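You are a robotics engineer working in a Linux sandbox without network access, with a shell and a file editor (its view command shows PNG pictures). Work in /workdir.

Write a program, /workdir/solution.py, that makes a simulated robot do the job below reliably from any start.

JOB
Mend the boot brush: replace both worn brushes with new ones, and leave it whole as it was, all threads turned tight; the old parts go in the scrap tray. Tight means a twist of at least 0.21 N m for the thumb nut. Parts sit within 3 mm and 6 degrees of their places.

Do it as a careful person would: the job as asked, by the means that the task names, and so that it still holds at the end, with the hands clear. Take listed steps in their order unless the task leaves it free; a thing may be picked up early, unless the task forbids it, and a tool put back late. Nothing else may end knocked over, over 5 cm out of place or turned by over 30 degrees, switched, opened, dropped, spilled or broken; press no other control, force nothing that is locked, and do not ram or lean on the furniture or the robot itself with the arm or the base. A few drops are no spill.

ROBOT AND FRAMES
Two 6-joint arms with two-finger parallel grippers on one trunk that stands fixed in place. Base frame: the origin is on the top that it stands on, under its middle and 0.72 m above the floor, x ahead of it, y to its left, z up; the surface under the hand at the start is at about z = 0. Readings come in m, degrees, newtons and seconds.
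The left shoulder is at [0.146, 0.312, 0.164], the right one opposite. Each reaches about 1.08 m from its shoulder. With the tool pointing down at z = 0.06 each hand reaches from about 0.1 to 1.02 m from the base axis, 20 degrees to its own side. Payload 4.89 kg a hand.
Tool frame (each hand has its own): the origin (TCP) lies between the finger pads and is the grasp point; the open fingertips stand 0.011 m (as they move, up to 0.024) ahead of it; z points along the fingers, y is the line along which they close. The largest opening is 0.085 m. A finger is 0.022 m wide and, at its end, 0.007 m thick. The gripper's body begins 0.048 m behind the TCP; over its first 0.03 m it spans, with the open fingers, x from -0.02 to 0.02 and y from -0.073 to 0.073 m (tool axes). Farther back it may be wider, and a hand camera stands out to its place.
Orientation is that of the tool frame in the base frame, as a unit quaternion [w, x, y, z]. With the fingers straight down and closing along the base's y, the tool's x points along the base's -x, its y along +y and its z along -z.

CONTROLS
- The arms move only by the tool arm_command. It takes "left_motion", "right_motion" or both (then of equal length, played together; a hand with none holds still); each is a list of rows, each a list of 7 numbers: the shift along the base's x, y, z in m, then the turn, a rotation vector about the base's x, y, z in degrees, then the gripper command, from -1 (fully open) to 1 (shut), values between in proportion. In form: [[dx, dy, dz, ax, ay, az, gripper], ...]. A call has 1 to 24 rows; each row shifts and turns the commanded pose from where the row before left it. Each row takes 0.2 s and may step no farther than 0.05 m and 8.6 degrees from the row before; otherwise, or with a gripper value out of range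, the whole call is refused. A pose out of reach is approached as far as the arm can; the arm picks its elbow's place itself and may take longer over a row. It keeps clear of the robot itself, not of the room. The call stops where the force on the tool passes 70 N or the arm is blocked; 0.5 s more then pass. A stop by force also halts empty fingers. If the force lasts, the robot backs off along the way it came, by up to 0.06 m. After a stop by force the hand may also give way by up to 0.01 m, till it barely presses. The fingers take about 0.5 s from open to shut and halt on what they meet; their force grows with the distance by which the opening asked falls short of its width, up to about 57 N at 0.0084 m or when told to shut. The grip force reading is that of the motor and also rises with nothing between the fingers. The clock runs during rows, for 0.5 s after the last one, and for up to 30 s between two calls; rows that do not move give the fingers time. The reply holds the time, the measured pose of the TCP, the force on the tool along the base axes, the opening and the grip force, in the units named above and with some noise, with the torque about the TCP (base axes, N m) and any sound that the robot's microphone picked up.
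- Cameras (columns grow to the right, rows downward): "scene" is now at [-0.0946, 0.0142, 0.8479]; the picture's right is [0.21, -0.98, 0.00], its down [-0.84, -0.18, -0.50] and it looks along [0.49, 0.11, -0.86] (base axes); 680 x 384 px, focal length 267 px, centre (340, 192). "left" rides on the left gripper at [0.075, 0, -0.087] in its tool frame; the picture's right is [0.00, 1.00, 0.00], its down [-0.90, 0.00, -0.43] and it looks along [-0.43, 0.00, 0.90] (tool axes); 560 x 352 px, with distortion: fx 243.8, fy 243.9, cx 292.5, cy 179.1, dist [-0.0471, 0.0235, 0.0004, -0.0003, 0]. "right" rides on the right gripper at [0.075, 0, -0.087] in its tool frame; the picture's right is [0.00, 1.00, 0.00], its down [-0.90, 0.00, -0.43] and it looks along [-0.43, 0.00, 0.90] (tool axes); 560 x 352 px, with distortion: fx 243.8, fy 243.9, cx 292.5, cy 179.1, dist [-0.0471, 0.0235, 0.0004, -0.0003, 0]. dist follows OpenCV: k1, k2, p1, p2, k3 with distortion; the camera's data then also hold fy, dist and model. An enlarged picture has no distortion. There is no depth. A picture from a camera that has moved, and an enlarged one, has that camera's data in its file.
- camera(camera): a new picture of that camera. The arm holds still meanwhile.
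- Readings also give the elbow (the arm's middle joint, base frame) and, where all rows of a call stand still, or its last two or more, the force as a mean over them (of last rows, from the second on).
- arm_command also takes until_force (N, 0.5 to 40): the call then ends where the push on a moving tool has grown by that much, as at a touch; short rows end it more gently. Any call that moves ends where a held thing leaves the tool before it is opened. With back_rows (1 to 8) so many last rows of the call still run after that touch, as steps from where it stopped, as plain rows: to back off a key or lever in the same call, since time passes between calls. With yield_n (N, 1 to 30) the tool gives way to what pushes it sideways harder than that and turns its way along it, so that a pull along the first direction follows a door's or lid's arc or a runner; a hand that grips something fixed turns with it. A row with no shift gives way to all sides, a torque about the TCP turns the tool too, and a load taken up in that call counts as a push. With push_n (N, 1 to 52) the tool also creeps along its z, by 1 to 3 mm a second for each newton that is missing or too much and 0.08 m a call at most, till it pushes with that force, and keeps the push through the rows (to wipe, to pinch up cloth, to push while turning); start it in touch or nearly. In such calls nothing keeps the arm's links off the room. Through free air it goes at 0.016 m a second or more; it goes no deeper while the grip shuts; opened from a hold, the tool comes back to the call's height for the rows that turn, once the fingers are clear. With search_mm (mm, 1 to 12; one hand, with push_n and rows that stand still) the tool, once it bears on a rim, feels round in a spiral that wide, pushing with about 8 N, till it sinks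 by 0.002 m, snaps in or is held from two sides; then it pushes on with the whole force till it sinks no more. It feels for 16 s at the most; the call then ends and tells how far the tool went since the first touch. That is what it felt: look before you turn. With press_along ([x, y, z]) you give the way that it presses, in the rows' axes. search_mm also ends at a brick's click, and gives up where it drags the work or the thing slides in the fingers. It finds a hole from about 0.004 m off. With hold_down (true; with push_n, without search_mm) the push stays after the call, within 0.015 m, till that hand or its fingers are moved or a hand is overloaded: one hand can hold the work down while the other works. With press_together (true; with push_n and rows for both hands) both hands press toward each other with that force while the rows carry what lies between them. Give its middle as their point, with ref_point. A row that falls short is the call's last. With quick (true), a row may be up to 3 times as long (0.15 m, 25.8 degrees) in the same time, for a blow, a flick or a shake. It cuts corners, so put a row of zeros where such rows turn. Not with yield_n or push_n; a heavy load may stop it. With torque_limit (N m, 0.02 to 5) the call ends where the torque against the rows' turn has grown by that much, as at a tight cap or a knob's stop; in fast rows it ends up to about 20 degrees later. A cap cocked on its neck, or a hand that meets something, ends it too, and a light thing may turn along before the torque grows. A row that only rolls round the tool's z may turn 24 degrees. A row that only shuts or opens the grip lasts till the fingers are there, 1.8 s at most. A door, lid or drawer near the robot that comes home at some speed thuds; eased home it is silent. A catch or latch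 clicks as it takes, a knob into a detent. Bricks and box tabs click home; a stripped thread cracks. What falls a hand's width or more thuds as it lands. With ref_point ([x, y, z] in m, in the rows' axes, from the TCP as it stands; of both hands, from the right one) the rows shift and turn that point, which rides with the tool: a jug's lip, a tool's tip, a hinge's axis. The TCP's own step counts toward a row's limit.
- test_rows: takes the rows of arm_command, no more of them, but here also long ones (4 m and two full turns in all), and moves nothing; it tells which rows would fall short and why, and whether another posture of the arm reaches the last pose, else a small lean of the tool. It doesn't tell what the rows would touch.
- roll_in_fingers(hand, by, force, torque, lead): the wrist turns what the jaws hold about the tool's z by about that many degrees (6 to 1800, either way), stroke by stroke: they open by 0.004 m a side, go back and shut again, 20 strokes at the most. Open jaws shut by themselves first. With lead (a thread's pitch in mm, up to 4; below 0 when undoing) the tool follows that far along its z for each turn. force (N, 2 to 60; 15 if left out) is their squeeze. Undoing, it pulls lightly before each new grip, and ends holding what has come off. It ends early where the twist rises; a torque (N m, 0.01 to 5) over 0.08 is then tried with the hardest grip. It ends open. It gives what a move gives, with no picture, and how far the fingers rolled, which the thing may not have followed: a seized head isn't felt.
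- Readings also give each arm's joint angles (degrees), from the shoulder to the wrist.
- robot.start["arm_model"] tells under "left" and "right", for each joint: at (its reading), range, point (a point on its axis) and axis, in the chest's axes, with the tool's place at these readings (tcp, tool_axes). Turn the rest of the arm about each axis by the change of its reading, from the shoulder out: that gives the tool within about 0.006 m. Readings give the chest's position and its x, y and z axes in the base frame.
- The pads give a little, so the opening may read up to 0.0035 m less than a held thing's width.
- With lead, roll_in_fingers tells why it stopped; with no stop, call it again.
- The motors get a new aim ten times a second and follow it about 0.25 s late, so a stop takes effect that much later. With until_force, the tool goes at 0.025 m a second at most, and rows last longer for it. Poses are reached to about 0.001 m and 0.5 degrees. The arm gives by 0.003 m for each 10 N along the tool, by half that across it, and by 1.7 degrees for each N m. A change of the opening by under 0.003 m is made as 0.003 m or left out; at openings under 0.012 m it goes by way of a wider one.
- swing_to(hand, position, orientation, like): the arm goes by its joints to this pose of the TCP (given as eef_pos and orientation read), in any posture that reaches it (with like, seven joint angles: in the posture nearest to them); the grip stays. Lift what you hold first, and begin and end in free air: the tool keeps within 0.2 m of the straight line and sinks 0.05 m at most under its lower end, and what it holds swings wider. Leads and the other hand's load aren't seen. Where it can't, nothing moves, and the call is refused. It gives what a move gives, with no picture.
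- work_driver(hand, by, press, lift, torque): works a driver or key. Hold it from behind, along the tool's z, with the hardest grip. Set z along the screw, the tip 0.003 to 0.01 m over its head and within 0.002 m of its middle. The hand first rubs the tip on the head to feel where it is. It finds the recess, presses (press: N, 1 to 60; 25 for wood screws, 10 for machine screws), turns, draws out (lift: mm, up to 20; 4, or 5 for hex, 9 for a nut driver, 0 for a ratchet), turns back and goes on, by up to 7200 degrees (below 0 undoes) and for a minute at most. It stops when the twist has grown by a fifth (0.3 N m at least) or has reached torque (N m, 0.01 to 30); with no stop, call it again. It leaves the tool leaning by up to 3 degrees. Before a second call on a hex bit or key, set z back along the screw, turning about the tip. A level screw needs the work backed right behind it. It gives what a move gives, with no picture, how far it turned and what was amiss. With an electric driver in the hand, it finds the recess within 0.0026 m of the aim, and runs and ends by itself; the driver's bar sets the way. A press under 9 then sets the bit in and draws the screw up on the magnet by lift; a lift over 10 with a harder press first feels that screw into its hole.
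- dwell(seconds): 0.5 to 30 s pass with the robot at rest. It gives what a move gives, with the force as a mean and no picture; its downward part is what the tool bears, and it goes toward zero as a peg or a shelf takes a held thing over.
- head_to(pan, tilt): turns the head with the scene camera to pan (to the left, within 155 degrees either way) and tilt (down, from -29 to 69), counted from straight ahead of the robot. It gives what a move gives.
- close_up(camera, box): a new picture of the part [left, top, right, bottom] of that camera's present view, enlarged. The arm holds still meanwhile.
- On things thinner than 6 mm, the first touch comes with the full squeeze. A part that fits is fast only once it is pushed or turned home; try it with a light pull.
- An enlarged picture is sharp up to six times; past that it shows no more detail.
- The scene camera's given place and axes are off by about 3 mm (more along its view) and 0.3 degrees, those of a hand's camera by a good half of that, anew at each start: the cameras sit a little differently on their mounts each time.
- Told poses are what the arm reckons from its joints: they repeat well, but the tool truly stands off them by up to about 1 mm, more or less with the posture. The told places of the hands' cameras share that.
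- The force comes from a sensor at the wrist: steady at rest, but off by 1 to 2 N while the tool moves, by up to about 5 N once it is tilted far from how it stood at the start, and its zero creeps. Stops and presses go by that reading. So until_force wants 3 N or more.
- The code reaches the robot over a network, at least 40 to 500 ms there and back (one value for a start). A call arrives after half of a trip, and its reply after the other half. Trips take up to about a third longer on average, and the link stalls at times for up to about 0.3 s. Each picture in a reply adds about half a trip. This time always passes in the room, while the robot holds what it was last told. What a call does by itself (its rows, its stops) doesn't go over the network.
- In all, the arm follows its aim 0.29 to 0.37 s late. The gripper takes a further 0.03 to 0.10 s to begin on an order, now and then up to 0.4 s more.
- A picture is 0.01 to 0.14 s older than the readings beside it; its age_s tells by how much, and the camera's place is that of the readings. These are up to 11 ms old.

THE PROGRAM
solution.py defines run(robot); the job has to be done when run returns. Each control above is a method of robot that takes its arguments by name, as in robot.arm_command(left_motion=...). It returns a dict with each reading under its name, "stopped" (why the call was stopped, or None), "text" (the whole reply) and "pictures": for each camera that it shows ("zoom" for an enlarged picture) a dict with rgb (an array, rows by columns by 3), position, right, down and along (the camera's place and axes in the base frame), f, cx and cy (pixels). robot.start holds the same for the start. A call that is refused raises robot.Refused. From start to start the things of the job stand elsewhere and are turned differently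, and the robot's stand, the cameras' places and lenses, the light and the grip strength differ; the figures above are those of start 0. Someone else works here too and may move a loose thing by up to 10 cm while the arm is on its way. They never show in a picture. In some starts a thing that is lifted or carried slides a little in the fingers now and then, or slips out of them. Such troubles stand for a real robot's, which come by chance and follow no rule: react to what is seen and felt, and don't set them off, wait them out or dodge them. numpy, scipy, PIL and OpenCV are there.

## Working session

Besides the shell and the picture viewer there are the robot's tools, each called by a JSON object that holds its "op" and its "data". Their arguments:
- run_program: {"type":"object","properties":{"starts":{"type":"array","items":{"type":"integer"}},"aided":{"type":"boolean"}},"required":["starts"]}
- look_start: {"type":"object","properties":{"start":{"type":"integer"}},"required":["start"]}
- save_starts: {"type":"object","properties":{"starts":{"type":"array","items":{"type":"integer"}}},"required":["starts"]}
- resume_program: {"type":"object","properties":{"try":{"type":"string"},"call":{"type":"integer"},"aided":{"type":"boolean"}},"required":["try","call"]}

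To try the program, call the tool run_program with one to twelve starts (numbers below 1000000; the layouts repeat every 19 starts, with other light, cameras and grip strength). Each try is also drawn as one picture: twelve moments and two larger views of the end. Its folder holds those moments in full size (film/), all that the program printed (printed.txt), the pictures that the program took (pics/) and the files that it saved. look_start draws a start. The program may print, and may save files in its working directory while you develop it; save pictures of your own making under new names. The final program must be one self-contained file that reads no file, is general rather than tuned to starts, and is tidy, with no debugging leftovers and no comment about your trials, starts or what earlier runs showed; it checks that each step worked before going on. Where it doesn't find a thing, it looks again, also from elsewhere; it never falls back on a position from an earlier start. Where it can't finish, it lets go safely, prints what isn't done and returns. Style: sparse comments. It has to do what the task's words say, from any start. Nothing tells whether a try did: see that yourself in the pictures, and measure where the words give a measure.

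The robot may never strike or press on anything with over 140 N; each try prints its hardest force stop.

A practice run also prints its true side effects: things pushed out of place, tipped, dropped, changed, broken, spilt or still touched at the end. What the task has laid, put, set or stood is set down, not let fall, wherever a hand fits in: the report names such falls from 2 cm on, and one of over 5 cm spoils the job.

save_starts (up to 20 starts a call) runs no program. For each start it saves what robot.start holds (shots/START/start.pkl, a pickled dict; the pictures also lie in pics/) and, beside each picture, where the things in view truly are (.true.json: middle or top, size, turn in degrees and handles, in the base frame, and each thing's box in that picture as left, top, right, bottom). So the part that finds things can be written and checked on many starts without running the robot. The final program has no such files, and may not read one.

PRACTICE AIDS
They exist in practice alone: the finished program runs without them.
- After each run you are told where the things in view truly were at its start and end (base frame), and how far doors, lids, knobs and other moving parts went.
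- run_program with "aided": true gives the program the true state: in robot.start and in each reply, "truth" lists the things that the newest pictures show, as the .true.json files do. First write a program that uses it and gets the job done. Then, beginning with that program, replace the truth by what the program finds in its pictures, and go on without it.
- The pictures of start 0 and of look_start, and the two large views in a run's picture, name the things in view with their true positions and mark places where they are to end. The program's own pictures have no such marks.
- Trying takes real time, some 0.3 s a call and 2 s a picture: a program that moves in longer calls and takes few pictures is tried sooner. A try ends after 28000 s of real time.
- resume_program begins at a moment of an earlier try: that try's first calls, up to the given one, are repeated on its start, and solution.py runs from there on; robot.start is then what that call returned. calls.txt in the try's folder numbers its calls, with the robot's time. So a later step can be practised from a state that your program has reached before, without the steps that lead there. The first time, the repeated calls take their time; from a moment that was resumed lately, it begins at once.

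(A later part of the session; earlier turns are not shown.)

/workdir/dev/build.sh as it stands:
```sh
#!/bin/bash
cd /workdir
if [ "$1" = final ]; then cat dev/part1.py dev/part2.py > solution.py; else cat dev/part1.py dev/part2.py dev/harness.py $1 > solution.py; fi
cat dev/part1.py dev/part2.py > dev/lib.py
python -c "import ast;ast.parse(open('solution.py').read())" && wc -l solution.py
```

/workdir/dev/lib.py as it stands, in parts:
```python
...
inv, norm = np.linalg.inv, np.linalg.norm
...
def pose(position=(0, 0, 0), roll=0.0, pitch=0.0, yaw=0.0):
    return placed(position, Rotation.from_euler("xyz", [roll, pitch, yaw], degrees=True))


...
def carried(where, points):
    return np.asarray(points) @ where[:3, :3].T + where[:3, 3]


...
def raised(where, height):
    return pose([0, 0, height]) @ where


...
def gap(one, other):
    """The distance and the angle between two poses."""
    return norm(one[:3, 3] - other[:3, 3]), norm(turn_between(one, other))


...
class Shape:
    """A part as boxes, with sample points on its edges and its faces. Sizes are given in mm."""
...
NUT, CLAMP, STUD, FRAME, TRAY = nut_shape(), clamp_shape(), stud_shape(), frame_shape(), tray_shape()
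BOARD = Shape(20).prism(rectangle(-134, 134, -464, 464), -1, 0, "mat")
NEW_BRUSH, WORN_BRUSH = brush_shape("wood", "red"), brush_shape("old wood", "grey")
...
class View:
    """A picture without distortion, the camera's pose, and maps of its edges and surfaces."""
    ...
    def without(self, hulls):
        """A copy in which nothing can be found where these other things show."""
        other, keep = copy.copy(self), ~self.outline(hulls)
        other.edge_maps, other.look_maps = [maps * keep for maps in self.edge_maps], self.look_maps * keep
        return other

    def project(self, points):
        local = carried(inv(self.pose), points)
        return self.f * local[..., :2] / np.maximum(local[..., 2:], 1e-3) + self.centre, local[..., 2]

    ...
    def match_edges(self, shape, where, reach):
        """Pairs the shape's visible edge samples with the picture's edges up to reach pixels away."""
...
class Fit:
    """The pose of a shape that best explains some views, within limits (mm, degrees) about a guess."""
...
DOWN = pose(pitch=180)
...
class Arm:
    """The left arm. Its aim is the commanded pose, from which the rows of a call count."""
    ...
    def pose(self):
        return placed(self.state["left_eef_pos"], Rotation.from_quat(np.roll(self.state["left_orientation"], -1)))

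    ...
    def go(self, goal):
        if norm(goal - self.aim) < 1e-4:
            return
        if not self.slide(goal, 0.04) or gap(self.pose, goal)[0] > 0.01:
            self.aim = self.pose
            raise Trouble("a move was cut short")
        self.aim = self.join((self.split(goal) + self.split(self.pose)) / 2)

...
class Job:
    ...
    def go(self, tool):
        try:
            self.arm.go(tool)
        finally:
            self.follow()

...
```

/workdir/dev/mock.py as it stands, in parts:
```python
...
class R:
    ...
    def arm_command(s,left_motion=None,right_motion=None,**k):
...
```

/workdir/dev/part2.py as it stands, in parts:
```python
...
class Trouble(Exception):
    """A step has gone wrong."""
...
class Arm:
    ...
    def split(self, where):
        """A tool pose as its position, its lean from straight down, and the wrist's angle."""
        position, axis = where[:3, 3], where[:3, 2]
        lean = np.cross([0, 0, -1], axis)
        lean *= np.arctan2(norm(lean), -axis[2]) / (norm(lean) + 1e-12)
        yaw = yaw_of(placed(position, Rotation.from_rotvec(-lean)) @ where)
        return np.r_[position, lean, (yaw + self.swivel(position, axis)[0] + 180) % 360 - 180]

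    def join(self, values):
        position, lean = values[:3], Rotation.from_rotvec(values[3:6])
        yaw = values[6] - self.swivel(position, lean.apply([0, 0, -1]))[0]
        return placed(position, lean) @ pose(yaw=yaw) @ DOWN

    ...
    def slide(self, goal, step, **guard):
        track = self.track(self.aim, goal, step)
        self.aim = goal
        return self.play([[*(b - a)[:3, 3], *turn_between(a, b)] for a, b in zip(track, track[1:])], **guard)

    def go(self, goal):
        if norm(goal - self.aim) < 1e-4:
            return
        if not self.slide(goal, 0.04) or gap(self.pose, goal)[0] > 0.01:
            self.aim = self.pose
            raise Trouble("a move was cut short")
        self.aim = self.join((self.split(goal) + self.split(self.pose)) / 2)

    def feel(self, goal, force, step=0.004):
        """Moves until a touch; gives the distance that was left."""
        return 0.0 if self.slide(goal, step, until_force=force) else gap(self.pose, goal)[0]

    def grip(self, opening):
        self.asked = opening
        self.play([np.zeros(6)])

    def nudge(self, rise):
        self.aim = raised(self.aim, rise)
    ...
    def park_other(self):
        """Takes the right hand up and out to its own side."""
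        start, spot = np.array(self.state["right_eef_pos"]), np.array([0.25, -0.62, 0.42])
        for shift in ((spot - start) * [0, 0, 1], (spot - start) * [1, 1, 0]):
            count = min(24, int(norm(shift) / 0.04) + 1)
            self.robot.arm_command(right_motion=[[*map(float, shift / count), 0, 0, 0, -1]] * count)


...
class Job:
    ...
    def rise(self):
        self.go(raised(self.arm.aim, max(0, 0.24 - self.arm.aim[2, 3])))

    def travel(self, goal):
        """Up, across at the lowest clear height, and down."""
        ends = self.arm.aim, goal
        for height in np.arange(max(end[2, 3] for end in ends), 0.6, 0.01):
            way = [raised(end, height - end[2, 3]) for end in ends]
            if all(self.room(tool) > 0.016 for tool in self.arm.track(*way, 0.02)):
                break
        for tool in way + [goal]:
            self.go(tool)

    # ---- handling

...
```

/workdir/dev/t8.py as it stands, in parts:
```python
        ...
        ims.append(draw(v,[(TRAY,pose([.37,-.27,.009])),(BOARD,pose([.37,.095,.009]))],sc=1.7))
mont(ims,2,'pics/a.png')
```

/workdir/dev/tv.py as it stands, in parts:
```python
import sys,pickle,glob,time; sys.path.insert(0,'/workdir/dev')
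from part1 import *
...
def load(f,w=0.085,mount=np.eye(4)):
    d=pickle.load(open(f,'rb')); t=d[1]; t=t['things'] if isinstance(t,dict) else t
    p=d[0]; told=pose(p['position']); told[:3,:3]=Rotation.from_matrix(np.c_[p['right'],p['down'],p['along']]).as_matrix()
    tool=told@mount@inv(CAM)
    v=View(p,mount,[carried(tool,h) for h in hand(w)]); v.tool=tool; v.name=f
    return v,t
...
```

View /workdir/runs/012_start0/film.png

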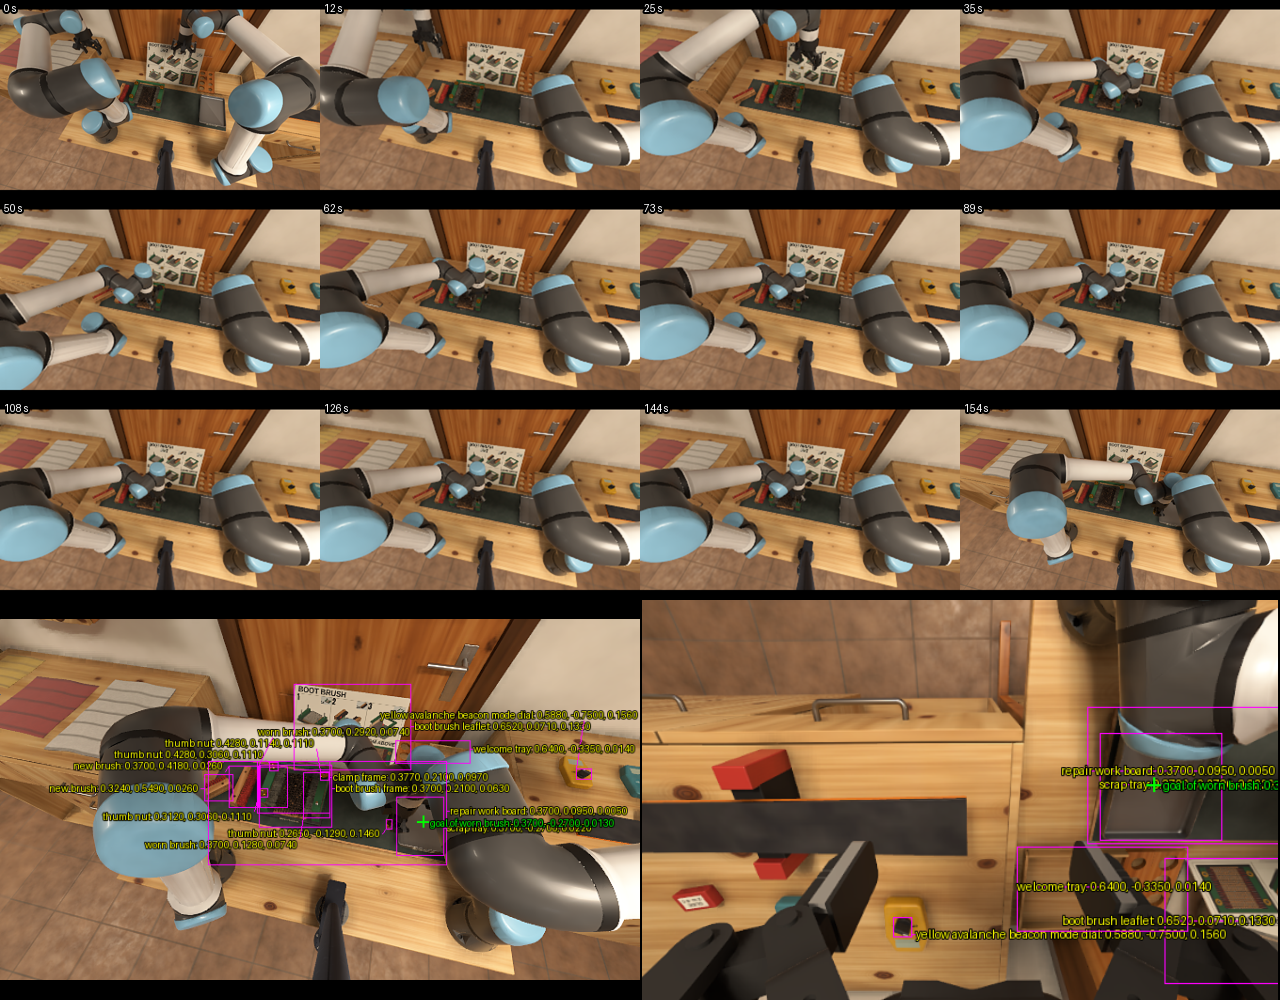

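```bash
cd /workdir && for s in 16 13 5; do echo == $s; grep -A24 -m1 'observe thumb' runs/012_start$s/log.txt | sed 's/ F \[/ F[/; s/, /,/g; s/  */ /g' | cut -c1-170 | grep -v '> 17 \['; done
cat > dev/x1.py <<'E'
def run(robot):
    arm=Arm(robot); p=np.array(robot.start['right_eef_pos'])
    def park(q):
        nonlocal p
        for sh in ((q-p)*[0,0,1],(q-p)*[1,1,0]):
            n=min(24,int(norm(sh)/.04)+1); o=robot.arm_command(right_motion=[[*map(float,sh/n),0,0,0,-1]]*n)
        p=q; return o
    first=True
    for q in ([.48,-.70,.5],[.40,-.80,.5],[.25,-.88,.5],[.1,-.92,.5]):
        o=park(np.array(q)); print(q,o['right_joint angles'],o['stopped'])
        pic=robot.camera(camera='right')
        if first: arm.go(raised(arm.aim,.1)); arm.go(pose([.37,0,.3])@DOWN); first=False
        for z in (.04,.17,.3,.45):
            line=''
            for x in (.25,.32,.45):
                for y in (-.15,-.23,-.31,-.40):
                    t=robot.test_rows(left_motion=[[x-.37,y,z-.3,0,0,0,-1]])['text']
                    line+='X' if 'short' in t and 'meet' in t else '.'
                line+=' '
            print('  ',z,line)
    print(t[:400])
E
dev/build.sh dev/x1.py
```

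```text
== 16
[ 56.5| 50|c37] observe thumb nut#5
[ 56.5| 51|c38] FIT13 v[10] thumb nut [310.5 114.2 111. ][0.1 0. 0. ] val 1.12 e 0.84 l 0.54 err [-1.5 0.2 0. ] yaw -90.0 tilt 0
[ 56.5| 51|c38] close_on thumb nut#5 [310.5 114.1 130. ][ -0.1 -0. 165. ]v
[ 56.5| 52|c39] > 1 [309.8 114.5 165. ][ 0. -0.2 165.1]v j -164.1 F[-0.3,-0.4,0.7] M [0.07,-0.05,0.0] w 0.0437 0.1 
[ 58.0| 54|c40] > 9 {'until_force': 8} [309.6 114.6 130. ][ 0. -0.2 165.1]v j -164.1 F[-0.2,-0.5,0.2] M [0.08,-0.04,0.02] w 0.0437 0.1 
[ 60.5| 57|c41] > 1 [309.7 114.8 130.2][ -0.2 -0. 164.8]v j -164.2 F[0.4,0.0,1.0] M [0.3,-0.06,-0.19] w 0.0287 57.9 
[ 62.2| 68|c42] > 17 {'torque_limit': 1.5} [309.9 115.6 130.9][ 0. -0.1 137.5]v j 168.3 F[-1.4,4.1,0.1] M [-0.01,0.02,-0.01] w 0.0287 57.8 
[ 71.1| 85|c44] > 17 {'torque_limit': 1.5} [310.4 115.1 132.4][ -0.3 0. 137.2]v j 168.0 F[-0.3,1.0,0.0] M [-0.06,0.03,-0.01] w 0.0283 16.0 
[ 80.3| 101|c46] > 17 {'torque_limit': 1.5} [310.6 114.9 133.4][ -0.4 -0.3 137.4]v j 168.4 F[1.2,3.8,0.3] M [0.05,0.01,-0.02] w 0.0283 16.6 
[ 89.5| 116|c48] > 17 {'torque_limit': 1.5} [310.4 115. 134.4][ -0.3 0. 137.4]v j 168.3 F[-0.1,-1.1,0.5] M [0.16,-0.03,-0.02] w 0.0283 16.6 
[ 98.3| 132|c50] > 17 {'torque_limit': 1.5} [310.7 114.8 135.7][ -0.4 0.2 137.3]v j 168.3 F[2.9,-0.2,-0.6] M [0.13,-0.1,0.0] w 0.0283 17.3 
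[ 107.2| 146|c52] > 17 {'torque_limit': 1.5} [310.6 114.8 136.8][ -0.4 0.2 137.5]v j 168.6 F[3.0,0.9,-0.2] M [0.0,-0.06,-0.02] w 0.0283 16.4 
[ 111.7| 148|c53] > 1 [310.7 114.9 136.9][ -0.4 0.2 137.1]v j 168.1 F[0.2,0.0,0.3] M [0.02,-0.01,0.03] w 0.0283 54.8 
[ 112.8| 150|c54] > 3 [310.7 114.9 136.9][ -0.4 0.2 137.1]v j 168.1 F[1.0,-0.9,-9.2] M [0.06,-0.01,0.04] w 0.0283 54.5 
[ 114.1| 153|c55] > 3 [310.7 114.9 136.9][ -0.4 0.2 137.1]v j 168.1 F[-0.6,-0.2,0.0] M [0.09,-0.01,0.04] w 0.0283 54.9 
[ 119.7| 167|c57] > 17 {'torque_limit': 1.5} [310.6 114.7 138.1][ -0.4 0.2 137.5]v j 168.6 F[-0.3,-0.7,0.5] M [0.13,-0.04,0.02] w 0.0283 17.0 
[ 124.2| 169|c58] > 1 [310.6 114.7 138.2][ -0.4 0.2 137.4]v j 168.5 F[-0.2,-0.5,0.5] M [0.09,-0.01,0.02] w 0.0283 54.8 
[ 125.3| 172|c59] > 3 [310.2 114.6 141.1][ -0.4 0.2 137.4]v j 168.5 F[-0.6,0.0,-0.7] M [0.02,-0.09,0.01] w 0.0283 55.3 
[ 126.6| 172|c59] lift thumb nut#5
== 13
[ 56.6| 54|c39] observe thumb nut#5
[ 56.6| 54|c40] FIT13 v[10] thumb nut [313.3 114.1 110.7][ 0.2 -0. -0.1] val 1.10 e 0.78 l 0.63 err [ 1.3 0.1 -0.3] yaw -90.0 tilt 0
[ 56.6| 54|c40] close_on thumb nut#5 [313.3 114.1 129.7][ -0.1 0.1 -165.1]v
[ 56.6| 56|c41] > 4 [314. 113.4 164.3][ -0. -0.3 -164.7]v j -134.1 F[0.0,-0.2,0.1] M [0.02,0.01,0.0] w 0.0429 0.0 
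[ 58.5| 58|c42] > 9 {'until_force': 8} [313.9 113.2 129.6][ -0.1 0.2 -164.8]v j -134.0 F[0.3,0.3,0.0] M [-0.05,0.04,0.03] w 0.0429 0.1 
[ 61.0| 60|c43] > 1 [313.1 114.7 129.5][ -0.4 0.2 -164.6]v j -133.8 F[-1.6,5.2,2.3] M [-0.27,0.04,0.25] w 0.0289 45.9 
[ 62.2| 71|c44] > 15 {'torque_limit': 1.5} [312.9 113. 130.7][ 0.6 -0.1 136.5]v j 167.0 F[-1.3,-2.5,-0.5] M [-0.29,0.22,-0.03] w 0.0283 45.7 
[ 70.3| 87|c46] > 17 {'torque_limit': 1.5} [312.9 113.4 132.1][ 0.6 -0.4 137.7]v j 168.2 F[-2.6,-3.6,-0.6] M [-0.18,0.16,-0.01] w 0.0283 17.1 
[ 79.4| 103|c48] > 17 {'torque_limit': 1.5} [313. 113.3 132.7][ 0.7 -0.6 137.9]v j 168.3 F[-3.0,-3.1,-0.9] M [-0.18,0.04,-0.01] w 0.0283 17.4 
[ 88.5| 118|c50] > 17 {'torque_limit': 1.5} [312.9 113.4 133.9][ 0.9 -0.8 138.1]v j 168.4 F[-3.0,0.7,0.2] M [-0.15,0.03,-0.02] w 0.0283 16.8 
[ 97.3| 133|c52] > 17 {'torque_limit': 1.5} [313.1 113.3 135.1][ 0.9 -0.8 138.1]v j 168.3 F[-2.9,0.4,-0.4] M [-0.18,0.02,-0.02] w 0.0283 17.5 
[ 106.0| 148|c54] > 17 {'torque_limit': 1.5} [313. 113.5 135.8][ 1. -0.7 138.1]v j 168.2 F[-3.2,0.9,0.1] M [-0.14,0.03,-0.02] w 0.0283 16.9 
[ 110.5| 151|c55] > 1 [313. 113.4 135.9][ 0.9 -0.8 138.2]v j 168.5 F[-3.4,0.7,0.0] M [-0.13,0.04,-0.02] w 0.0283 44.0 
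[ 111.5| 154|c56] > 3 [313. 113.4 135.9][ 0.9 -0.9 138.2]v j 168.4 F[-2.4,-0.8,-8.4] M [-0.19,0.0,-0.01] w 0.0283 43.7 
[ 112.8| 157|c57] > 3 [313.1 113.4 135.9][ 0.9 -0.9 138. ]v j 168.4 F[-4.2,0.2,-0.5] M [-0.07,0.07,-0.02] w 0.0283 43.3 
[ 118.8| 173|c59] > 17 {'torque_limit': 1.5} [313.4 113.4 137.1][ 0.7 -1.1 138.1]v j 168.4 F[-3.7,-0.1,0.0] M [-0.02,0.05,0.01] w 0.0289 17.1 
[ 123.2| 176|c60] > 1 [313.4 113.3 137.1][ 0.8 -1.1 138.2]v j 168.5 F[-0.8,0.2,-0.8] M [-0.07,-0.01,0.01] w 0.0289 43.5 
[ 124.3| 179|c61] > 3 [313.3 113.3 140.2][ 0.7 -1.1 138.1]v j 168.4 F[-0.2,0.5,-1.2] M [-0.09,-0.01,0.0] w 0.0289 44.0 
[ 125.6| 179|c61] lift thumb nut#5
== 5
[ 59.2| 52|c36] observe thumb nut#5
[ 59.2| 53|c37] FIT13 v[10] thumb nut [311.4 112.5 111.4][0.1 0.1 0. ] val 1.08 e 0.81 l 0.54 err [-0.6 -1.5 0.4] yaw -90.0 tilt 0
[ 59.2| 53|c37] close_on thumb nut#5 [311.4 112.4 130.4][ -0.1 -0.1 165. ]v
[ 59.2| 54|c38] > 1 [311.4 112.4 165.7][ -0.3 -0.3 164.7]v j -164.1 F[-0.2,0.1,-0.3] M [0.01,-0.03,0.01] w 0.0432 0.1 
[ 60.9| 56|c39] > 9 {'until_force': 8} [311.3 112.6 130.4][ -0.3 -0.4 164.7]v j -164.1 F[-0.4,0.6,0.2] M [-0.06,-0.06,0.02] w 0.0432 0.1 
[ 63.6| 60|c40] > 1 [311.4 113.8 130.8][ -0.6 -0.1 164.9]v j -163.9 F[1.0,4.7,1.7] M [0.23,0.03,-0.04] w 0.0287 47.8 
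[ 65.5| 71|c41] > 17 {'torque_limit': 1.5} [311.6 114. 131.9][ 0.1 -0.5 137.2]v j 168.0 F[2.4,6.1,0.0] M [-0.11,0.21,-0.03] w 0.0287 47.4 
[ 74.6| 87|c43] > 17 {'torque_limit': 1.5} [311.6 113.3 132.7][ -0.5 -0.7 136.6]v j 167.9 F[1.8,5.0,0.5] M [-0.01,0.01,-0.02] w 0.0284 16.4 
[ 84.2| 103|c45] > 17 {'torque_limit': 1.5} [311.9 113.4 133.9][ -0.3 -0.7 136.2]v j 167.4 F[3.2,5.4,-0.4] M [-0.05,0.18,-0.02] w 0.0284 18.5 
[ 93.8| 118|c47] > 17 {'torque_limit': 1.5} [311.9 113.2 134.7][ -0.6 -0.9 136.8]v j 168.2 F[3.6,4.3,0.3] M [0.02,0.12,-0.03] w 0.0284 16.3 
[ 103.5| 136|c49] > 17 {'torque_limit': 1.5} [311.8 112.9 136. ][ -0.7 -0.8 136.7]v j 168.1 F[0.3,4.3,0.5] M [-0.1,0.13,-0.04] w 0.0284 18.5 
[ 113.0| 151|c51] > 17 {'torque_limit': 1.5} [311.6 113.2 136.8][ -0.7 -0.7 136.2]v j 167.6 F[0.7,1.3,-0.3] M [-0.03,0.08,-0.04] w 0.0284 18.6 
[ 117.7| 155|c52] > 1 [311.6 113.1 136.9][ -0.8 -0.6 136.3]v j 167.8 F[-0.4,1.2,-0.6] M [-0.06,0.01,-0.03] w 0.0284 46.3 
[ 119.1| 158|c53] > 3 [311.6 113.2 136.9][ -0.8 -0.6 136.3]v j 167.8 F[0.7,0.1,-9.9] M [-0.12,-0.04,0.0] w 0.0284 45.7 
[ 120.6| 161|c54] > 3 [311.7 113.1 136.9][ -0.7 -0.7 136.3]v j 167.7 F[-2.0,4.0,-2.4] M [-0.04,0.03,-0.03] w 0.0284 46.2 
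[ 127.3| 177|c56] > 17 {'torque_limit': 1.5} [311.4 112.8 138. ][ -1.1 -0.9 136.3]v j 168.1 F[0.8,1.1,-0.4] M [-0.11,0.08,0.0] w 0.0284 18.8 
[ 132.0| 179|c57] > 1 [311.4 112.8 138. ][ -1.1 -0.9 136.2]v j 168.1 F[0.3,0.7,-0.4] M [-0.08,0.02,0.01] w 0.0284 46.5 
[ 133.2| 182|c58] > 3 [311.3 112.8 140.9][ -1.1 -0.9 136.2]v j 168.1 F[-0.2,0.9,-1.7] M [-0.13,-0.04,0.02] w 0.0284 45.9 
[ 134.7| 182|c58] lift thumb nut#5
1243 solution.py
```

{"op": "run_program", "data": {"starts": [0], "aided": true}}

```text
start 0: the program ran to its end; ended at 92 s after 206 calls; force stops 0; side effects: none; picture: runs/013_start0/film.png
truly, at the start (base frame, m): boot brush frame middle [0.37, 0.21, 0.063], turned -90.0 degrees; new brush middle [0.324, 0.549, 0.026], turned 46.0 degrees; new brush middle [0.37, 0.418, 0.026], turned -90.0 degrees; clamp frame middle [0.377, 0.21, 0.097], turned -90.0 degrees; thumb nut middle [0.312, 0.306, 0.111], turned -90.0 degrees; thumb nut middle [0.428, 0.306, 0.111], turned -90.0 degrees; thumb nut middle [0.312, 0.114, 0.111], turned -90.0 degrees; thumb nut middle [0.428, 0.114, 0.111], turned -90.0 degrees; worn brush middle [0.37, 0.292, 0.074], turned -90.0 degrees; worn brush middle [0.37, 0.128, 0.074], turned 90.0 degrees; scrub scrap top [0.37, -0.27, 0.013], turned -90.0 degrees; boot brush leaflet middle [0.652, 0.071, 0.133], turned -90.0 degrees; entrance door lever middle [0.767, -0.241, 0.36], turned to -0.0 degrees (shut 0.0, open 35.0); repair work board middle [0.37, 0.095, 0.005], turned -90.0 degrees
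truly, at the end (base frame, m): boot brush frame middle [0.37, 0.21, 0.063], turned -90.0 degrees; new brush middle [0.324, 0.549, 0.026], turned 46.0 degrees; new brush middle [0.37, 0.418, 0.026], turned -90.0 degrees; clamp frame middle [0.377, 0.21, 0.097], turned -90.0 degrees; thumb nut middle [0.312, 0.306, 0.111], turned -90.0 degrees; thumb nut middle [0.428, 0.306, 0.111], turned -90.0 degrees; thumb nut middle [0.312, 0.114, 0.111], turned -90.0 degrees; thumb nut middle [0.428, 0.114, 0.111], turned -90.0 degrees; worn brush middle [0.37, 0.292, 0.074], turned -90.0 degrees; worn brush middle [0.37, 0.128, 0.074], turned 90.0 degrees; scrub scrap top [0.37, -0.27, 0.013], turned -90.0 degrees; repair work board middle [0.37, 0.095, 0.005], turned -90.0 degrees; boot brush leaflet middle [0.652, 0.071, 0.133], turned -90.0 degrees; scrap tray middle [0.37, -0.27, 0.022], turned -90.0 degrees
truly, parts that move: entrance door lever turns from 0 (shut) to 35 (open) degrees: -0 at the start, -0 to -0 on the way, -0 at the end; yellow avalanche beacon mode dial turns from 0 (shut) to 120 (open) degrees: 0 at the start, 0 to 0 on the way, 0 at the end
[0.48, -0.7, 0.5] [-49.1, 3.5, 0.0, 63.4, 66.8, 89.8, -49.1] None
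   0.04 ..XX ..XX .... 
   0.17 .XXX ..X. .... 
   0.3 .XXX ..XX .... 
   0.45 .XXX ..XX .... 
[0.4, -0.8, 0.5] [-63.5, 4.3, 0.0, 62.5, 66.7, 89.7, -63.5] None
   0.04 ..XX ..XX .... 
   0.17 .XXX ..XX .... 
   0.3 ..XX ..XX .... 
   0.45 .XXX ...X .... 
[0.25, -0.88, 0.5] [-83.3, 2.5, 0.0, 64.3, 66.8, 89.8, -83.2] None
   0.04 ..XX ...X .... 
   0.17 ..XX ...X .... 
   0.3 ..XX ...X .... 
   0.45 ..XX .... .... 
[0.1, -0.92, 0.5] [-101.0, 3.1, 0.0, 63.7, 66.7, 89.9, -100.9] None
   0.04 ...X ...X .... 
   0.17 ..XX ...X .... 
   0.3 ...X .... .... 
   0.45 .... .... .... 
left hand would fall short: row 1 (row 1: joint 3 at its end (1 is at the shoulder); short by 0.146 m and 0.0 degrees; no clear posture reaches the last pose from here)
```

```bash
cd /workdir && cat > dev/rv.py <<'E'
import sys,pickle,glob,time; sys.path.insert(0,'/workdir/dev'); sys.dont_write_bytecode=True
from lib import *
import lib
np.set_printoptions(precision=2,suppress=True,linewidth=220)
SH={'thumb nut':NUT,'clamp frame':CLAMP,'new brush':NEW_BRUSH,'worn brush':WORN_BRUSH,'stud':STUD,'tray':TRAY,'mat':BOARD}
def getview(run,i,mount=None):
    p,m,bl,t=pickle.load(open(f'{run}/v/{i:03d}.pkl','rb')); p=dict(p); p['rgb']=cv2.imdecode(p['rgb'],1)
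    v=View(p,m if mount is None else mount,bl); v.truth=t; v.name=f'{run[5:]} v{i}'; v.mount=m; return v
def getfit(run,i):
    d=pickle.load(open(f'{run}/v/fit{i:03d}.pkl','rb'))
    if d['shape']: sh=Shape(8); vars(sh).update(d['shape']); d['shape']=sh
    else: d['shape']=SH[d['name']]
    d['vs']=[getview(run,k).without(m) if m else getview(run,k) for k,m in d['views']]; d['id']=i; return d
def refit(d,**k):
    d={**d,**k}; return Fit(d['shape'],d['vs'],d['guess'],d['limits'],d['pivot'],d['seeds'])
def draw(v,items,sc=1,mask=True,text=''):
    im=v.rgb[:,:,::-1].copy()
    if mask: im[~v.free]=im[~v.free]*0.7+np.array([60,0,0])
    im=cv2.resize(im,None,fx=sc,fy=sc,interpolation=cv2.INTER_CUBIC)
    for sh,T in items:
        pt,found,n,st=v.match_edges(sh,T,1.5)
        if not len(pt): continue
        sp=v.project(carried(T,pt))[0]
        for s,f,q in zip(sp,found,st):
            ok=q>0.4 and norm(s-f)<1
            cv2.circle(im,tuple((((s+0.5)*sc-0.5)*16).astype(int)),14,(255,255,0) if ok else (255,0,255),-1,cv2.LINE_AA,4)
    cv2.putText(im,v.name+' '+text,(3,12),0,0.4,(0,0,0),3); cv2.putText(im,v.name+' '+text,(3,12),0,0.4,(255,255,255),1)
    return im
def mont(ims,cols,out='pics/a.png'):
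    H=max(i.shape[0] for i in ims);W=max(i.shape[1] for i in ims); rows=(len(ims)+cols-1)//cols
    M=np.zeros((rows*H,cols*W,3),np.uint8)
    for k,i in enumerate(ims): M[k//cols*H:k//cols*H+i.shape[0],k%cols*W:k%cols*W+i.shape[1]]=i
    cv2.imwrite(out,M)
def eul(T): return Rotation.from_matrix(T[:3,:3]).as_euler('xyz',degrees=True)
def desc(F): return f'{F.pose[:3,3]*1000} {eul(F.pose)} val {F.value:.2f} edge {F.edge:.2f} look {F.look:.2f}'
if __name__=='__main__':
    ims=[]
    for a in sys.argv[1:]:
        if a.startswith('runs'): run=a.rstrip('/'); continue
        if a[0]=='v': ims.append(draw(getview(run,int(a[1:])),[],mask=False)); continue
        d=getfit(run,int(a)); ims+=[draw(v,[(d['shape'],d['pose'])],text=f"fit{a} {d['value']:.2f}") for v in d['vs']]
    mont(ims,min(3,len(ims)))
E
cat > dev/t9.py <<'E'
from rv import *
import types
M=pickle.load(open('dev/mounts.pkl','rb'))
for s in (0,5,13,16):
    run=f'runs/012_start{s}'; D=[getfit(run,i) for i in range(6,14)]; D=[d for d in D if d['name']=='thumb nut']
    m=D[-1]['vs'][0].mount; print(s,'mount',m[:3,3]*1000,eul(m), '| old',*( (M[s][:3,3]*1000,eul(M[s])) if s in M else ()))
    for d in D:
        v=d['vs'][0]; p=carried(inv(v.pose),d['pose'][:3,3]); q=carried(v.told@m,p)*1000
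        w=Fit(NUT,[getview(run,d['views'][0][0],m)],pose([.312,.114,.111]),[5,5,0,0,0,15])
        print('   ',d['id'],q,'fixed z',w.pose[:2,3]*1000,'%.2f'%d['value'],'cam',v.told[:3,3]*1000)
E
python dev/t9.py; ls runs/013_start0/pics; python - <<'E'
import cv2,glob,numpy as np
f=sorted(glob.glob('/workdir/runs/013_start0/pics/*right.png'))[-4:]
im=[cv2.imread(x) for x in f]; cv2.imwrite('/workdir/pics/a.png',np.vstack([np.hstack(im[:2]),np.hstack(im[2:])]))
E
```

```text
0 mount [-1.37 -1.94 -0.91] [ 0.06  0.02 -0.06] | old [-1.15 -1.82 -0.32] [ 0.07 -0.05 -0.01]
    6 [311.41 114.79 111.24] fixed z [311.41 114.77] 1.24 cam [309.2 118.8 248.4]
    7 [311.43 115.01 111.39] fixed z [311.43 114.76] 1.21 cam [314.9 207.9 248.2]
    8 [311.26 114.58 111.19] fixed z [311.37 114.62] 1.14 cam [233.6  70.1 247.9]
    9 [311.   114.9  111.65] fixed z [311.28 114.73] 1.16 cam [248.4 154.2 248.2]
    10 [311.41 114.49 111.34] fixed z [311.38 114.65] 1.15 cam [325.6  42.3 248.5]
    11 [311.43 114.78 111.12] fixed z [311.41 114.78] 1.28 cam [316.1 112.6 247.6]
    12 [311.48 114.72 111.31] fixed z [311.32 114.66] 0.99 cam [383.2 141.6 248.8]
    13 [311.64 114.8  111.27] fixed z [311.51 114.81] 1.10 cam [386.1  97.4 262.2]
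5 mount [1.67 0.26 0.01] [-0.14 -0.11  0.17] | old [1.6  0.57 0.23] [-0.04 -0.03  0.14]
    6 [311.52 112.46 111.11] fixed z [311.51 112.47] 1.27 cam [305.9 109.9 248.1]
    7 [311.32 112.82 111.38] fixed z [311.29 112.61] 1.13 cam [313.3 200.3 248.2]
    8 [311.41 112.65 110.93] fixed z [311.35 112.64] 1.22 cam [230.2  63.2 247.9]
    9 [311.28 112.5  111.31] fixed z [311.39 112.44] 1.15 cam [246.2 147.7 248. ]
    10 [311.37 112.33 111.15] fixed z [311.36 112.38] 1.19 cam [321.5  33.5 248.8]
    11 [311.35 112.69 111.  ] fixed z [311.36 112.68] 1.30 cam [313.3 103.3 248.3]
    12 [311.49 112.53 111.11] fixed z [311.46 112.52] 1.02 cam [381.7 131.1 248.7]
    13 [311.39 112.5  111.37] fixed z [311.24 112.53] 1.08 cam [383.2  88.5 261.6]
13 mount [-0.66 -0.27 -3.54] [ 0.01  0.03 -0.1 ] | old [-0.69 -0.9  -4.01] [-0.26  0.04 -0.14]
    6 [313.28 114.05 111.24] fixed z [313.29 114.04] 1.22 cam [310.1 115.7 247.9]
    7 [312.93 114.25 110.98] fixed z [312.93 114.26] 1.20 cam [316.5 206.  247.3]
    8 [312.85 114.04 111.15] fixed z [312.93 114.08] 1.18 cam [234.   68.8 249. ]
    9 [312.99 114.19 111.13] fixed z [313.04 114.16] 1.17 cam [249.7 151.2 248.8]
    10 [313.02 114.06 110.79] fixed z [313.03 113.96] 1.17 cam [326.4  39.3 247.7]
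    11 [313.13 114.18 110.93] fixed z [313.13 114.18] 1.30 cam [317.6 109.7 247.7]
    12 [312.98 114.1  111.03] fixed z [312.96 114.1 ] 1.00 cam [384.9 138.4 248.5]
    13 [313.33 114.11 110.68] fixed z [313.47 114.06] 1.10 cam [386.7  94.1 261.9]
16 mount [-0.16  0.86 -0.92] [-0.02 -0.14 -0.07] | old
    6 [310.79 114.11 110.91] fixed z [310.79 114.12] 1.30 cam [304.5 117.5 248.7]
    7 [310.68 114.3  111.05] fixed z [310.68 114.29] 1.19 cam [311.5 206.8 248.7]
    8 [310.65 114.15 111.08] fixed z [310.7  114.19] 1.20 cam [228.5  68.8 247.6]
    9 [310.66 114.32 111.28] fixed z [310.78 114.27] 1.20 cam [244.7 154.6 248.2]
    10 [310.56 113.95 111.21] fixed z [310.53 114.03] 1.22 cam [320.6  41.6 248.6]
    11 [310.73 114.22 111.02] fixed z [310.72 114.2 ] 1.30 cam [312.1 110.7 248. ]
    12 [310.74 114.36 111.05] fixed z [310.73 114.33] 0.99 cam [379.9 138.8 248. ]
    13 [310.5  114.16 111.03] fixed z [310.49 114.15] 1.12 cam [381.1  95.2 261.8]
000_left.json
000_left.png
000_right.json
000_right.png
000_scene.json
000_scene.png
004_right.json
004_right.png
061_right.json
061_right.png
116_right.json
116_right.png
171_right.json
171_right.png
```

View /workdir/pics/a.png

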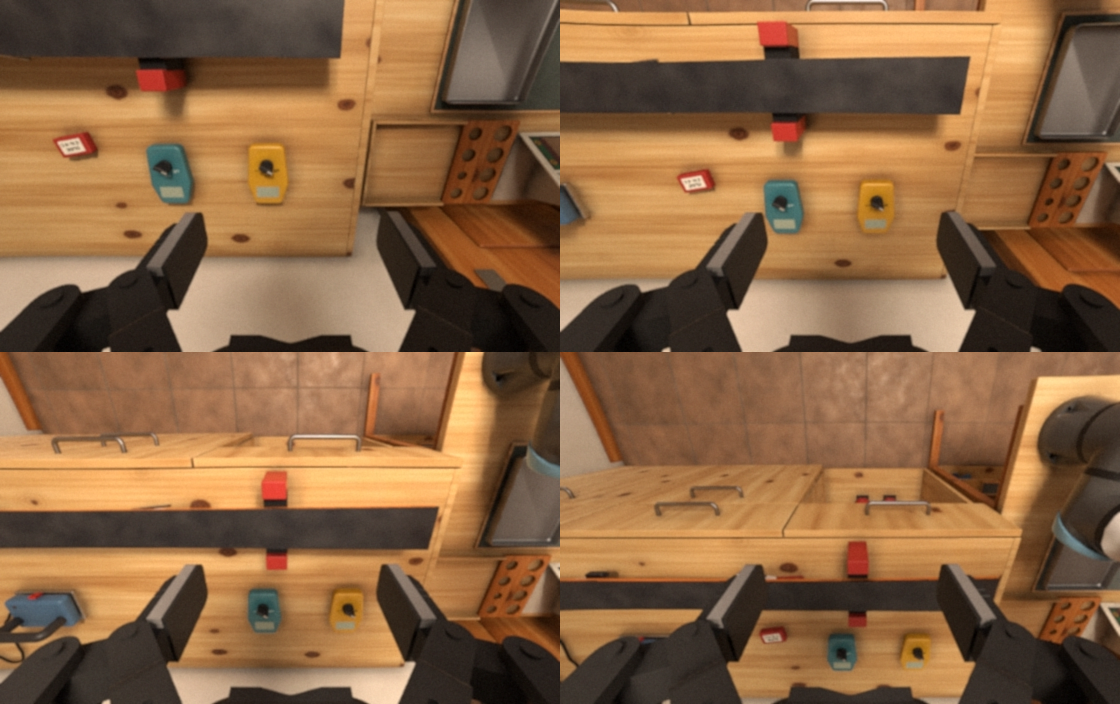

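```bash
cd /workdir && python - <<'E'
s=open('dev/part2.py').read()
s=s.replace("np.array([0.25, -0.62, 0.42])","np.array([0.14, -0.9, 0.5])")
s=s.replace("count = min(24, int(norm(shift) / 0.04) + 1)\n            self.robot.arm_command(right_motion=[[*map(float, shift / count), 0, 0, 0, -1]] * count)",
"""count = int(norm(shift) / 0.04) + 1
            for first in range(0, count, 24):
                self.robot.arm_command(right_motion=[[*map(float, shift / count), 0, 0, 0, -1]] * min(24, count - first))""")
a=s.index("    def go(self, goal):"); b=s.index("    def grip(self")
s=s[:a]+'''    def go(self, goal):
        if self.slide(goal, 0.04) and gap(self.pose, goal)[0] < 0.01:
            self.aim = self.join(0.8 * self.split(goal) + 0.2 * self.split(self.pose))
            return
        self.slide(self.pose, 0.04)
        raise Trouble("a move was cut short")

    def feel(self, goal, force, step=0.004):
        """Moves until a touch; gives the distance that was left."""
        start, way = self.aim, (goal - self.aim)[:3, 3]
        if self.slide(goal, step, until_force=force):
            return 0.0
        left = (goal - self.pose)[:3, 3] @ way / norm(way)
        self.aim = self.join(self.split(goal) + (self.split(start) - self.split(goal)) * left / norm(way))
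        return left

'''+s[b:]
s=s.replace('''        for tool in way + [goal]:
            self.go(tool)
''','''        for tool in way + [goal]:
            if np.greater(gap(self.arm.aim, tool), (0.002, 1)).any():
                self.go(tool)
''')
s=s.replace('''        self.go(raised(self.arm.aim, max(0, 0.24 - self.arm.aim[2, 3])))
''','''        if self.arm.aim[2, 3] < 0.2:
            self.go(raised(self.arm.aim, 0.22 - self.arm.aim[2, 3]))
''')
open('dev/part2.py','w').write(s)
E
dev/build.sh && python dev/mock.py 16
```

```text
1229 solution.py
The boot brush is mended.
16 sim 1101.400000000069 cpu 8.319772720336914 calls 437
```

{"op": "run_program", "data": {"starts": [0,5,13,16], "aided": true}}

```text
start 0: the program ran to its end; ended at 832 s after 383 calls; force stops 0; side effects: none; picture: runs/014_start0/film.png
truly, at the start (base frame, m): boot brush frame middle [0.37, 0.21, 0.063], turned -90.0 degrees; new brush middle [0.324, 0.549, 0.026], turned 46.0 degrees; new brush middle [0.37, 0.418, 0.026], turned -90.0 degrees; clamp frame middle [0.377, 0.21, 0.097], turned -90.0 degrees; thumb nut middle [0.312, 0.306, 0.111], turned -90.0 degrees; thumb nut middle [0.428, 0.306, 0.111], turned -90.0 degrees; thumb nut middle [0.312, 0.114, 0.111], turned -90.0 degrees; thumb nut middle [0.428, 0.114, 0.111], turned -90.0 degrees; worn brush middle [0.37, 0.292, 0.074], turned -90.0 degrees; worn brush middle [0.37, 0.128, 0.074], turned 90.0 degrees; scrub scrap top [0.37, -0.27, 0.013], turned -90.0 degrees; boot brush leaflet middle [0.652, 0.071, 0.133], turned -90.0 degrees; entrance door lever middle [0.767, -0.241, 0.36], turned to -0.0 degrees (shut 0.0, open 35.0); repair work board middle [0.37, 0.095, 0.005],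 turned -90.0 degrees
truly, at the end (base frame, m): boot brush frame middle [0.369, 0.211, 0.063], turned -90.0 degrees; new brush middle [0.369, 0.293, 0.074], turned -90.0 degrees; new brush middle [0.37, 0.129, 0.074], turned 90.0 degrees; clamp frame middle [0.375, 0.211, 0.104], turned -90.0 degrees; thumb nut middle [0.263, 0.027, 0.017], turned 149.0 degrees; thumb nut middle [0.264, -0.028, 0.017], turned 107.0 degrees; thumb nut middle [0.264, -0.143, 0.017], turned 0.0 degrees; thumb nut middle [0.264, -0.083, 0.017], turned -31.0 degrees; worn brush middle [0.37, -0.232, 0.03], turned -89.0 degrees; worn brush middle [0.37, -0.308, 0.03], turned 90.0 degrees; scrub scrap top [0.37, -0.27, 0.013], turned -90.0 degrees
truly, parts that move: entrance door lever turns from 0 (shut) to 35 (open) degrees: -0 at the start, -0 to -0 on the way, -0 at the end
Trying again: the clamp doesn't lie on its seat.
Trying again: a move was cut short.
Trying again: a move was cut short.
Giving up: a move was cut short. Not done: put the clamp back, screw on the thumb nuts, tighten the thumb nuts.

start 5: the program ran to its end; ended at 1415 s after 667 calls; force stops 0; side effects: none; picture: runs/014_start5/film.png
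truly, at the start (base frame, m): boot brush frame middle [0.37, 0.21, 0.063], turned -90.0 degrees; new brush middle [0.298, 0.528, 0.026], turned -85.0 degrees; new brush middle [0.37, 0.418, 0.026], turned -90.0 degrees; clamp frame middle [0.377, 0.21, 0.097], turned -90.0 degrees; thumb nut middle [0.312, 0.306, 0.111], turned -90.0 degrees; thumb nut middle [0.428, 0.306, 0.111], turned -90.0 degrees; thumb nut middle [0.312, 0.114, 0.111], turned -90.0 degrees; thumb nut middle [0.428, 0.114, 0.111], turned -90.0 degrees; worn brush middle [0.37, 0.292, 0.074], turned -90.0 degrees; worn brush middle [0.37, 0.128, 0.074], turned 90.0 degrees; scrub scrap top [0.37, -0.27, 0.013], turned -90.0 degrees; boot brush leaflet middle [0.653, 0.106, 0.133], turned -91.0 degrees; repair work board middle [0.37, 0.095, 0.005], turned -90.0 degrees; scrap tray middle [0.37, -0.27, 0.022], turned -90.0 degrees
truly, at the end (base frame, m): boot brush frame middle [0.369, 0.205, 0.063], turned -90.0 degrees; new brush middle [0.37, 0.286, 0.074], turned -90.0 degrees; new brush middle [0.369, 0.123, 0.074], turned 90.0 degrees; clamp frame middle [0.376, 0.205, 0.097], turned -90.0 degrees; thumb nut middle [0.311, 0.302, 0.111], turned 177.0 degrees; thumb nut middle [0.427, 0.301, 0.111], turned 5.0 degrees; thumb nut middle [0.311, 0.11, 0.111], turned 16.0 degrees; thumb nut middle [0.427, 0.109, 0.111], turned 16.0 degrees; worn brush middle [0.383, -0.236, 0.03], turned -90.0 degrees; worn brush middle [0.369, -0.326, 0.03], turned 90.0 degrees; scrub scrap top [0.37, -0.276, 0.013], turned -90.0 degrees; repair work board middle [0.37, 0.092, 0.005], turned -90.0 degrees; boot brush leaflet middle [0.653, 0.106, 0.133], turned -91.0 degrees
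Trying again: the tray isn't where it was.
Trying again: a thumb nut doesn't get tight.
Trying again: a thumb nut doesn't get tight.
Trying again: a thumb nut doesn't get tight.
Giving up: a thumb nut doesn't get tight. Not done: tighten the thumb nuts.

start 13: the program ran to its end; ended at 1250 s after 651 calls; force stops 0; side effects: none; picture: runs/014_start13/film.png
truly, at the start (base frame, m): boot brush frame middle [0.37, 0.21, 0.063], turned -90.0 degrees; new brush middle [0.407, 0.574, 0.025], turned 150.0 degrees; new brush middle [0.399, 0.408, 0.026], turned -85.0 degrees; clamp frame middle [0.377, 0.21, 0.097], turned -90.0 degrees; thumb nut middle [0.312, 0.306, 0.111], turned -90.0 degrees; thumb nut middle [0.428, 0.306, 0.111], turned -90.0 degrees; thumb nut middle [0.312, 0.114, 0.111], turned -90.0 degrees; thumb nut middle [0.428, 0.114, 0.111], turned -90.0 degrees; worn brush middle [0.37, 0.292, 0.074], turned -90.0 degrees; worn brush middle [0.37, 0.128, 0.074], turned 90.0 degrees; scrub scrap top [0.37, -0.27, 0.013], turned -90.0 degrees; boot brush leaflet middle [0.65, 0.095, 0.133], turned -90.0 degrees; repair work board middle [0.37, 0.095, 0.005], turned -90.0 degrees; entrance door lever middle [0.767, -0.241, 0.36], turned to -0.0 degrees (shut 0.0, open 35.0); scrap tray middle [0.37, -0.27, 0.022], turned -90.0 degrees; hall light switch middle [0.837, 0.73, 0.43], turned to 16.0 degrees (shut 0.0, open 16.0)
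truly, at the end (base frame, m): boot brush frame middle [0.373, 0.21, 0.063], turned -90.0 degrees; new brush middle [0.373, 0.128, 0.074], turned 89.0 degrees; new brush middle [0.373, 0.293, 0.074], turned -90.0 degrees; clamp frame middle [0.38, 0.209, 0.097], turned -90.0 degrees; thumb nut middle [0.316, 0.306, 0.111], turned -179.0 degrees; thumb nut middle [0.432, 0.305, 0.111], turned 55.0 degrees; thumb nut middle [0.314, 0.114, 0.111], turned -26.0 degrees; thumb nut middle [0.43, 0.113, 0.111], turned 25.0 degrees; worn brush middle [0.373, -0.232, 0.03], turned -90.0 degrees; worn brush middle [0.372, -0.308, 0.03], turned 90.0 degrees; scrub scrap top [0.372, -0.27, 0.013], turned -90.0 degrees; repair work board middle [0.372, 0.095, 0.005], turned -90.0 degrees; boot brush leaflet middle [0.65, 0.095, 0.133], turned -90.0 degrees; scrap tray middle [0.372, -0.27, 0.022], turned -90.0 degrees
truly, parts that move: entrance door lever turns from 0 (shut) to 35 (open) degrees: -0 at the start, -0 to -0 on the way, -0 at the end; hall light switch turns from 0 (shut) to 16 (open) degrees: 16 at the start, 16 to 16 on the way, 16 at the end; folding table key drawer slides from 0 (shut) to 456 (open) mm: 0 at the start, 0 to 0 on the way, 0 at the end
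Trying again: a thumb nut doesn't get tight.
Trying again: a thumb nut doesn't get tight.
Trying again: a thumb nut doesn't get tight.
Giving up: a thumb nut doesn't get tight. Not done: tighten the thumb nuts.

start 16: the program ran to its end; ended at 1318 s after 666 calls; force stops 0; side effects: none; picture: runs/014_start16/film.png
truly, at the start (base frame, m): boot brush frame middle [0.37, 0.21, 0.063], turned -90.0 degrees; new brush middle [0.327, 0.577, 0.025], turned -130.0 degrees; new brush middle [0.481, 0.413, 0.026], turned -70.0 degrees; clamp frame middle [0.377, 0.21, 0.097], turned -90.0 degrees; thumb nut middle [0.312, 0.306, 0.111], turned -90.0 degrees; thumb nut middle [0.428, 0.306, 0.111], turned -90.0 degrees; thumb nut middle [0.312, 0.114, 0.111], turned -90.0 degrees; thumb nut middle [0.428, 0.114, 0.111], turned -90.0 degrees; worn brush middle [0.37, 0.292, 0.074], turned -90.0 degrees; worn brush middle [0.37, 0.128, 0.074], turned 90.0 degrees; scrub scrap top [0.37, -0.27, 0.013], turned -90.0 degrees; boot brush leaflet middle [0.65, 0.095, 0.133], turned -90.0 degrees; entrance door lever middle [0.767, -0.241, 0.36], turned to -0.0 degrees (shut 0.0, open 35.0); repair work board middle [0.37, 0.095, 0.005], turned -90.0 degrees; scrap tray middle [0.37, -0.27, 0.022], turned -90.0 degrees; welcome tray middle [0.64, -0.335, 0.014], turned 0.0 degrees
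truly, at the end (base frame, m): boot brush frame middle [0.367, 0.209, 0.063], turned -90.0 degrees; new brush middle [0.367, 0.127, 0.074], turned 90.0 degrees; new brush middle [0.368, 0.291, 0.074], turned -90.0 degrees; clamp frame middle [0.375, 0.209, 0.097], turned -90.0 degrees; thumb nut middle [0.309, 0.305, 0.111], turned -125.0 degrees; thumb nut middle [0.425, 0.305, 0.111], turned -123.0 degrees; thumb nut middle [0.309, 0.113, 0.111], turned 3.0 degrees; thumb nut middle [0.425, 0.113, 0.111], turned 23.0 degrees; worn brush middle [0.37, -0.233, 0.03], turned -90.0 degrees; worn brush middle [0.362, -0.31, 0.03], turned 90.0 degrees; scrub scrap top [0.369, -0.271, 0.013], turned -90.0 degrees; repair work board middle [0.369, 0.095, 0.005], turned -90.0 degrees; boot brush leaflet middle [0.65, 0.095, 0.133], turned -90.0 degrees; scrap tray middle [0.369, -0.271, 0.022], turned -90.0 degrees
truly, parts that move: entrance door lever turns from 0 (shut) to 35 (open) degrees: -0 at the start, -0 to -0 on the way, -0 at the end
Trying again: a thumb nut doesn't get tight.
Trying again: a thumb nut doesn't get tight.
Trying again: a thumb nut doesn't get tight.
Giving up: a thumb nut doesn't get tight. Not done: tighten the thumb nuts.
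```

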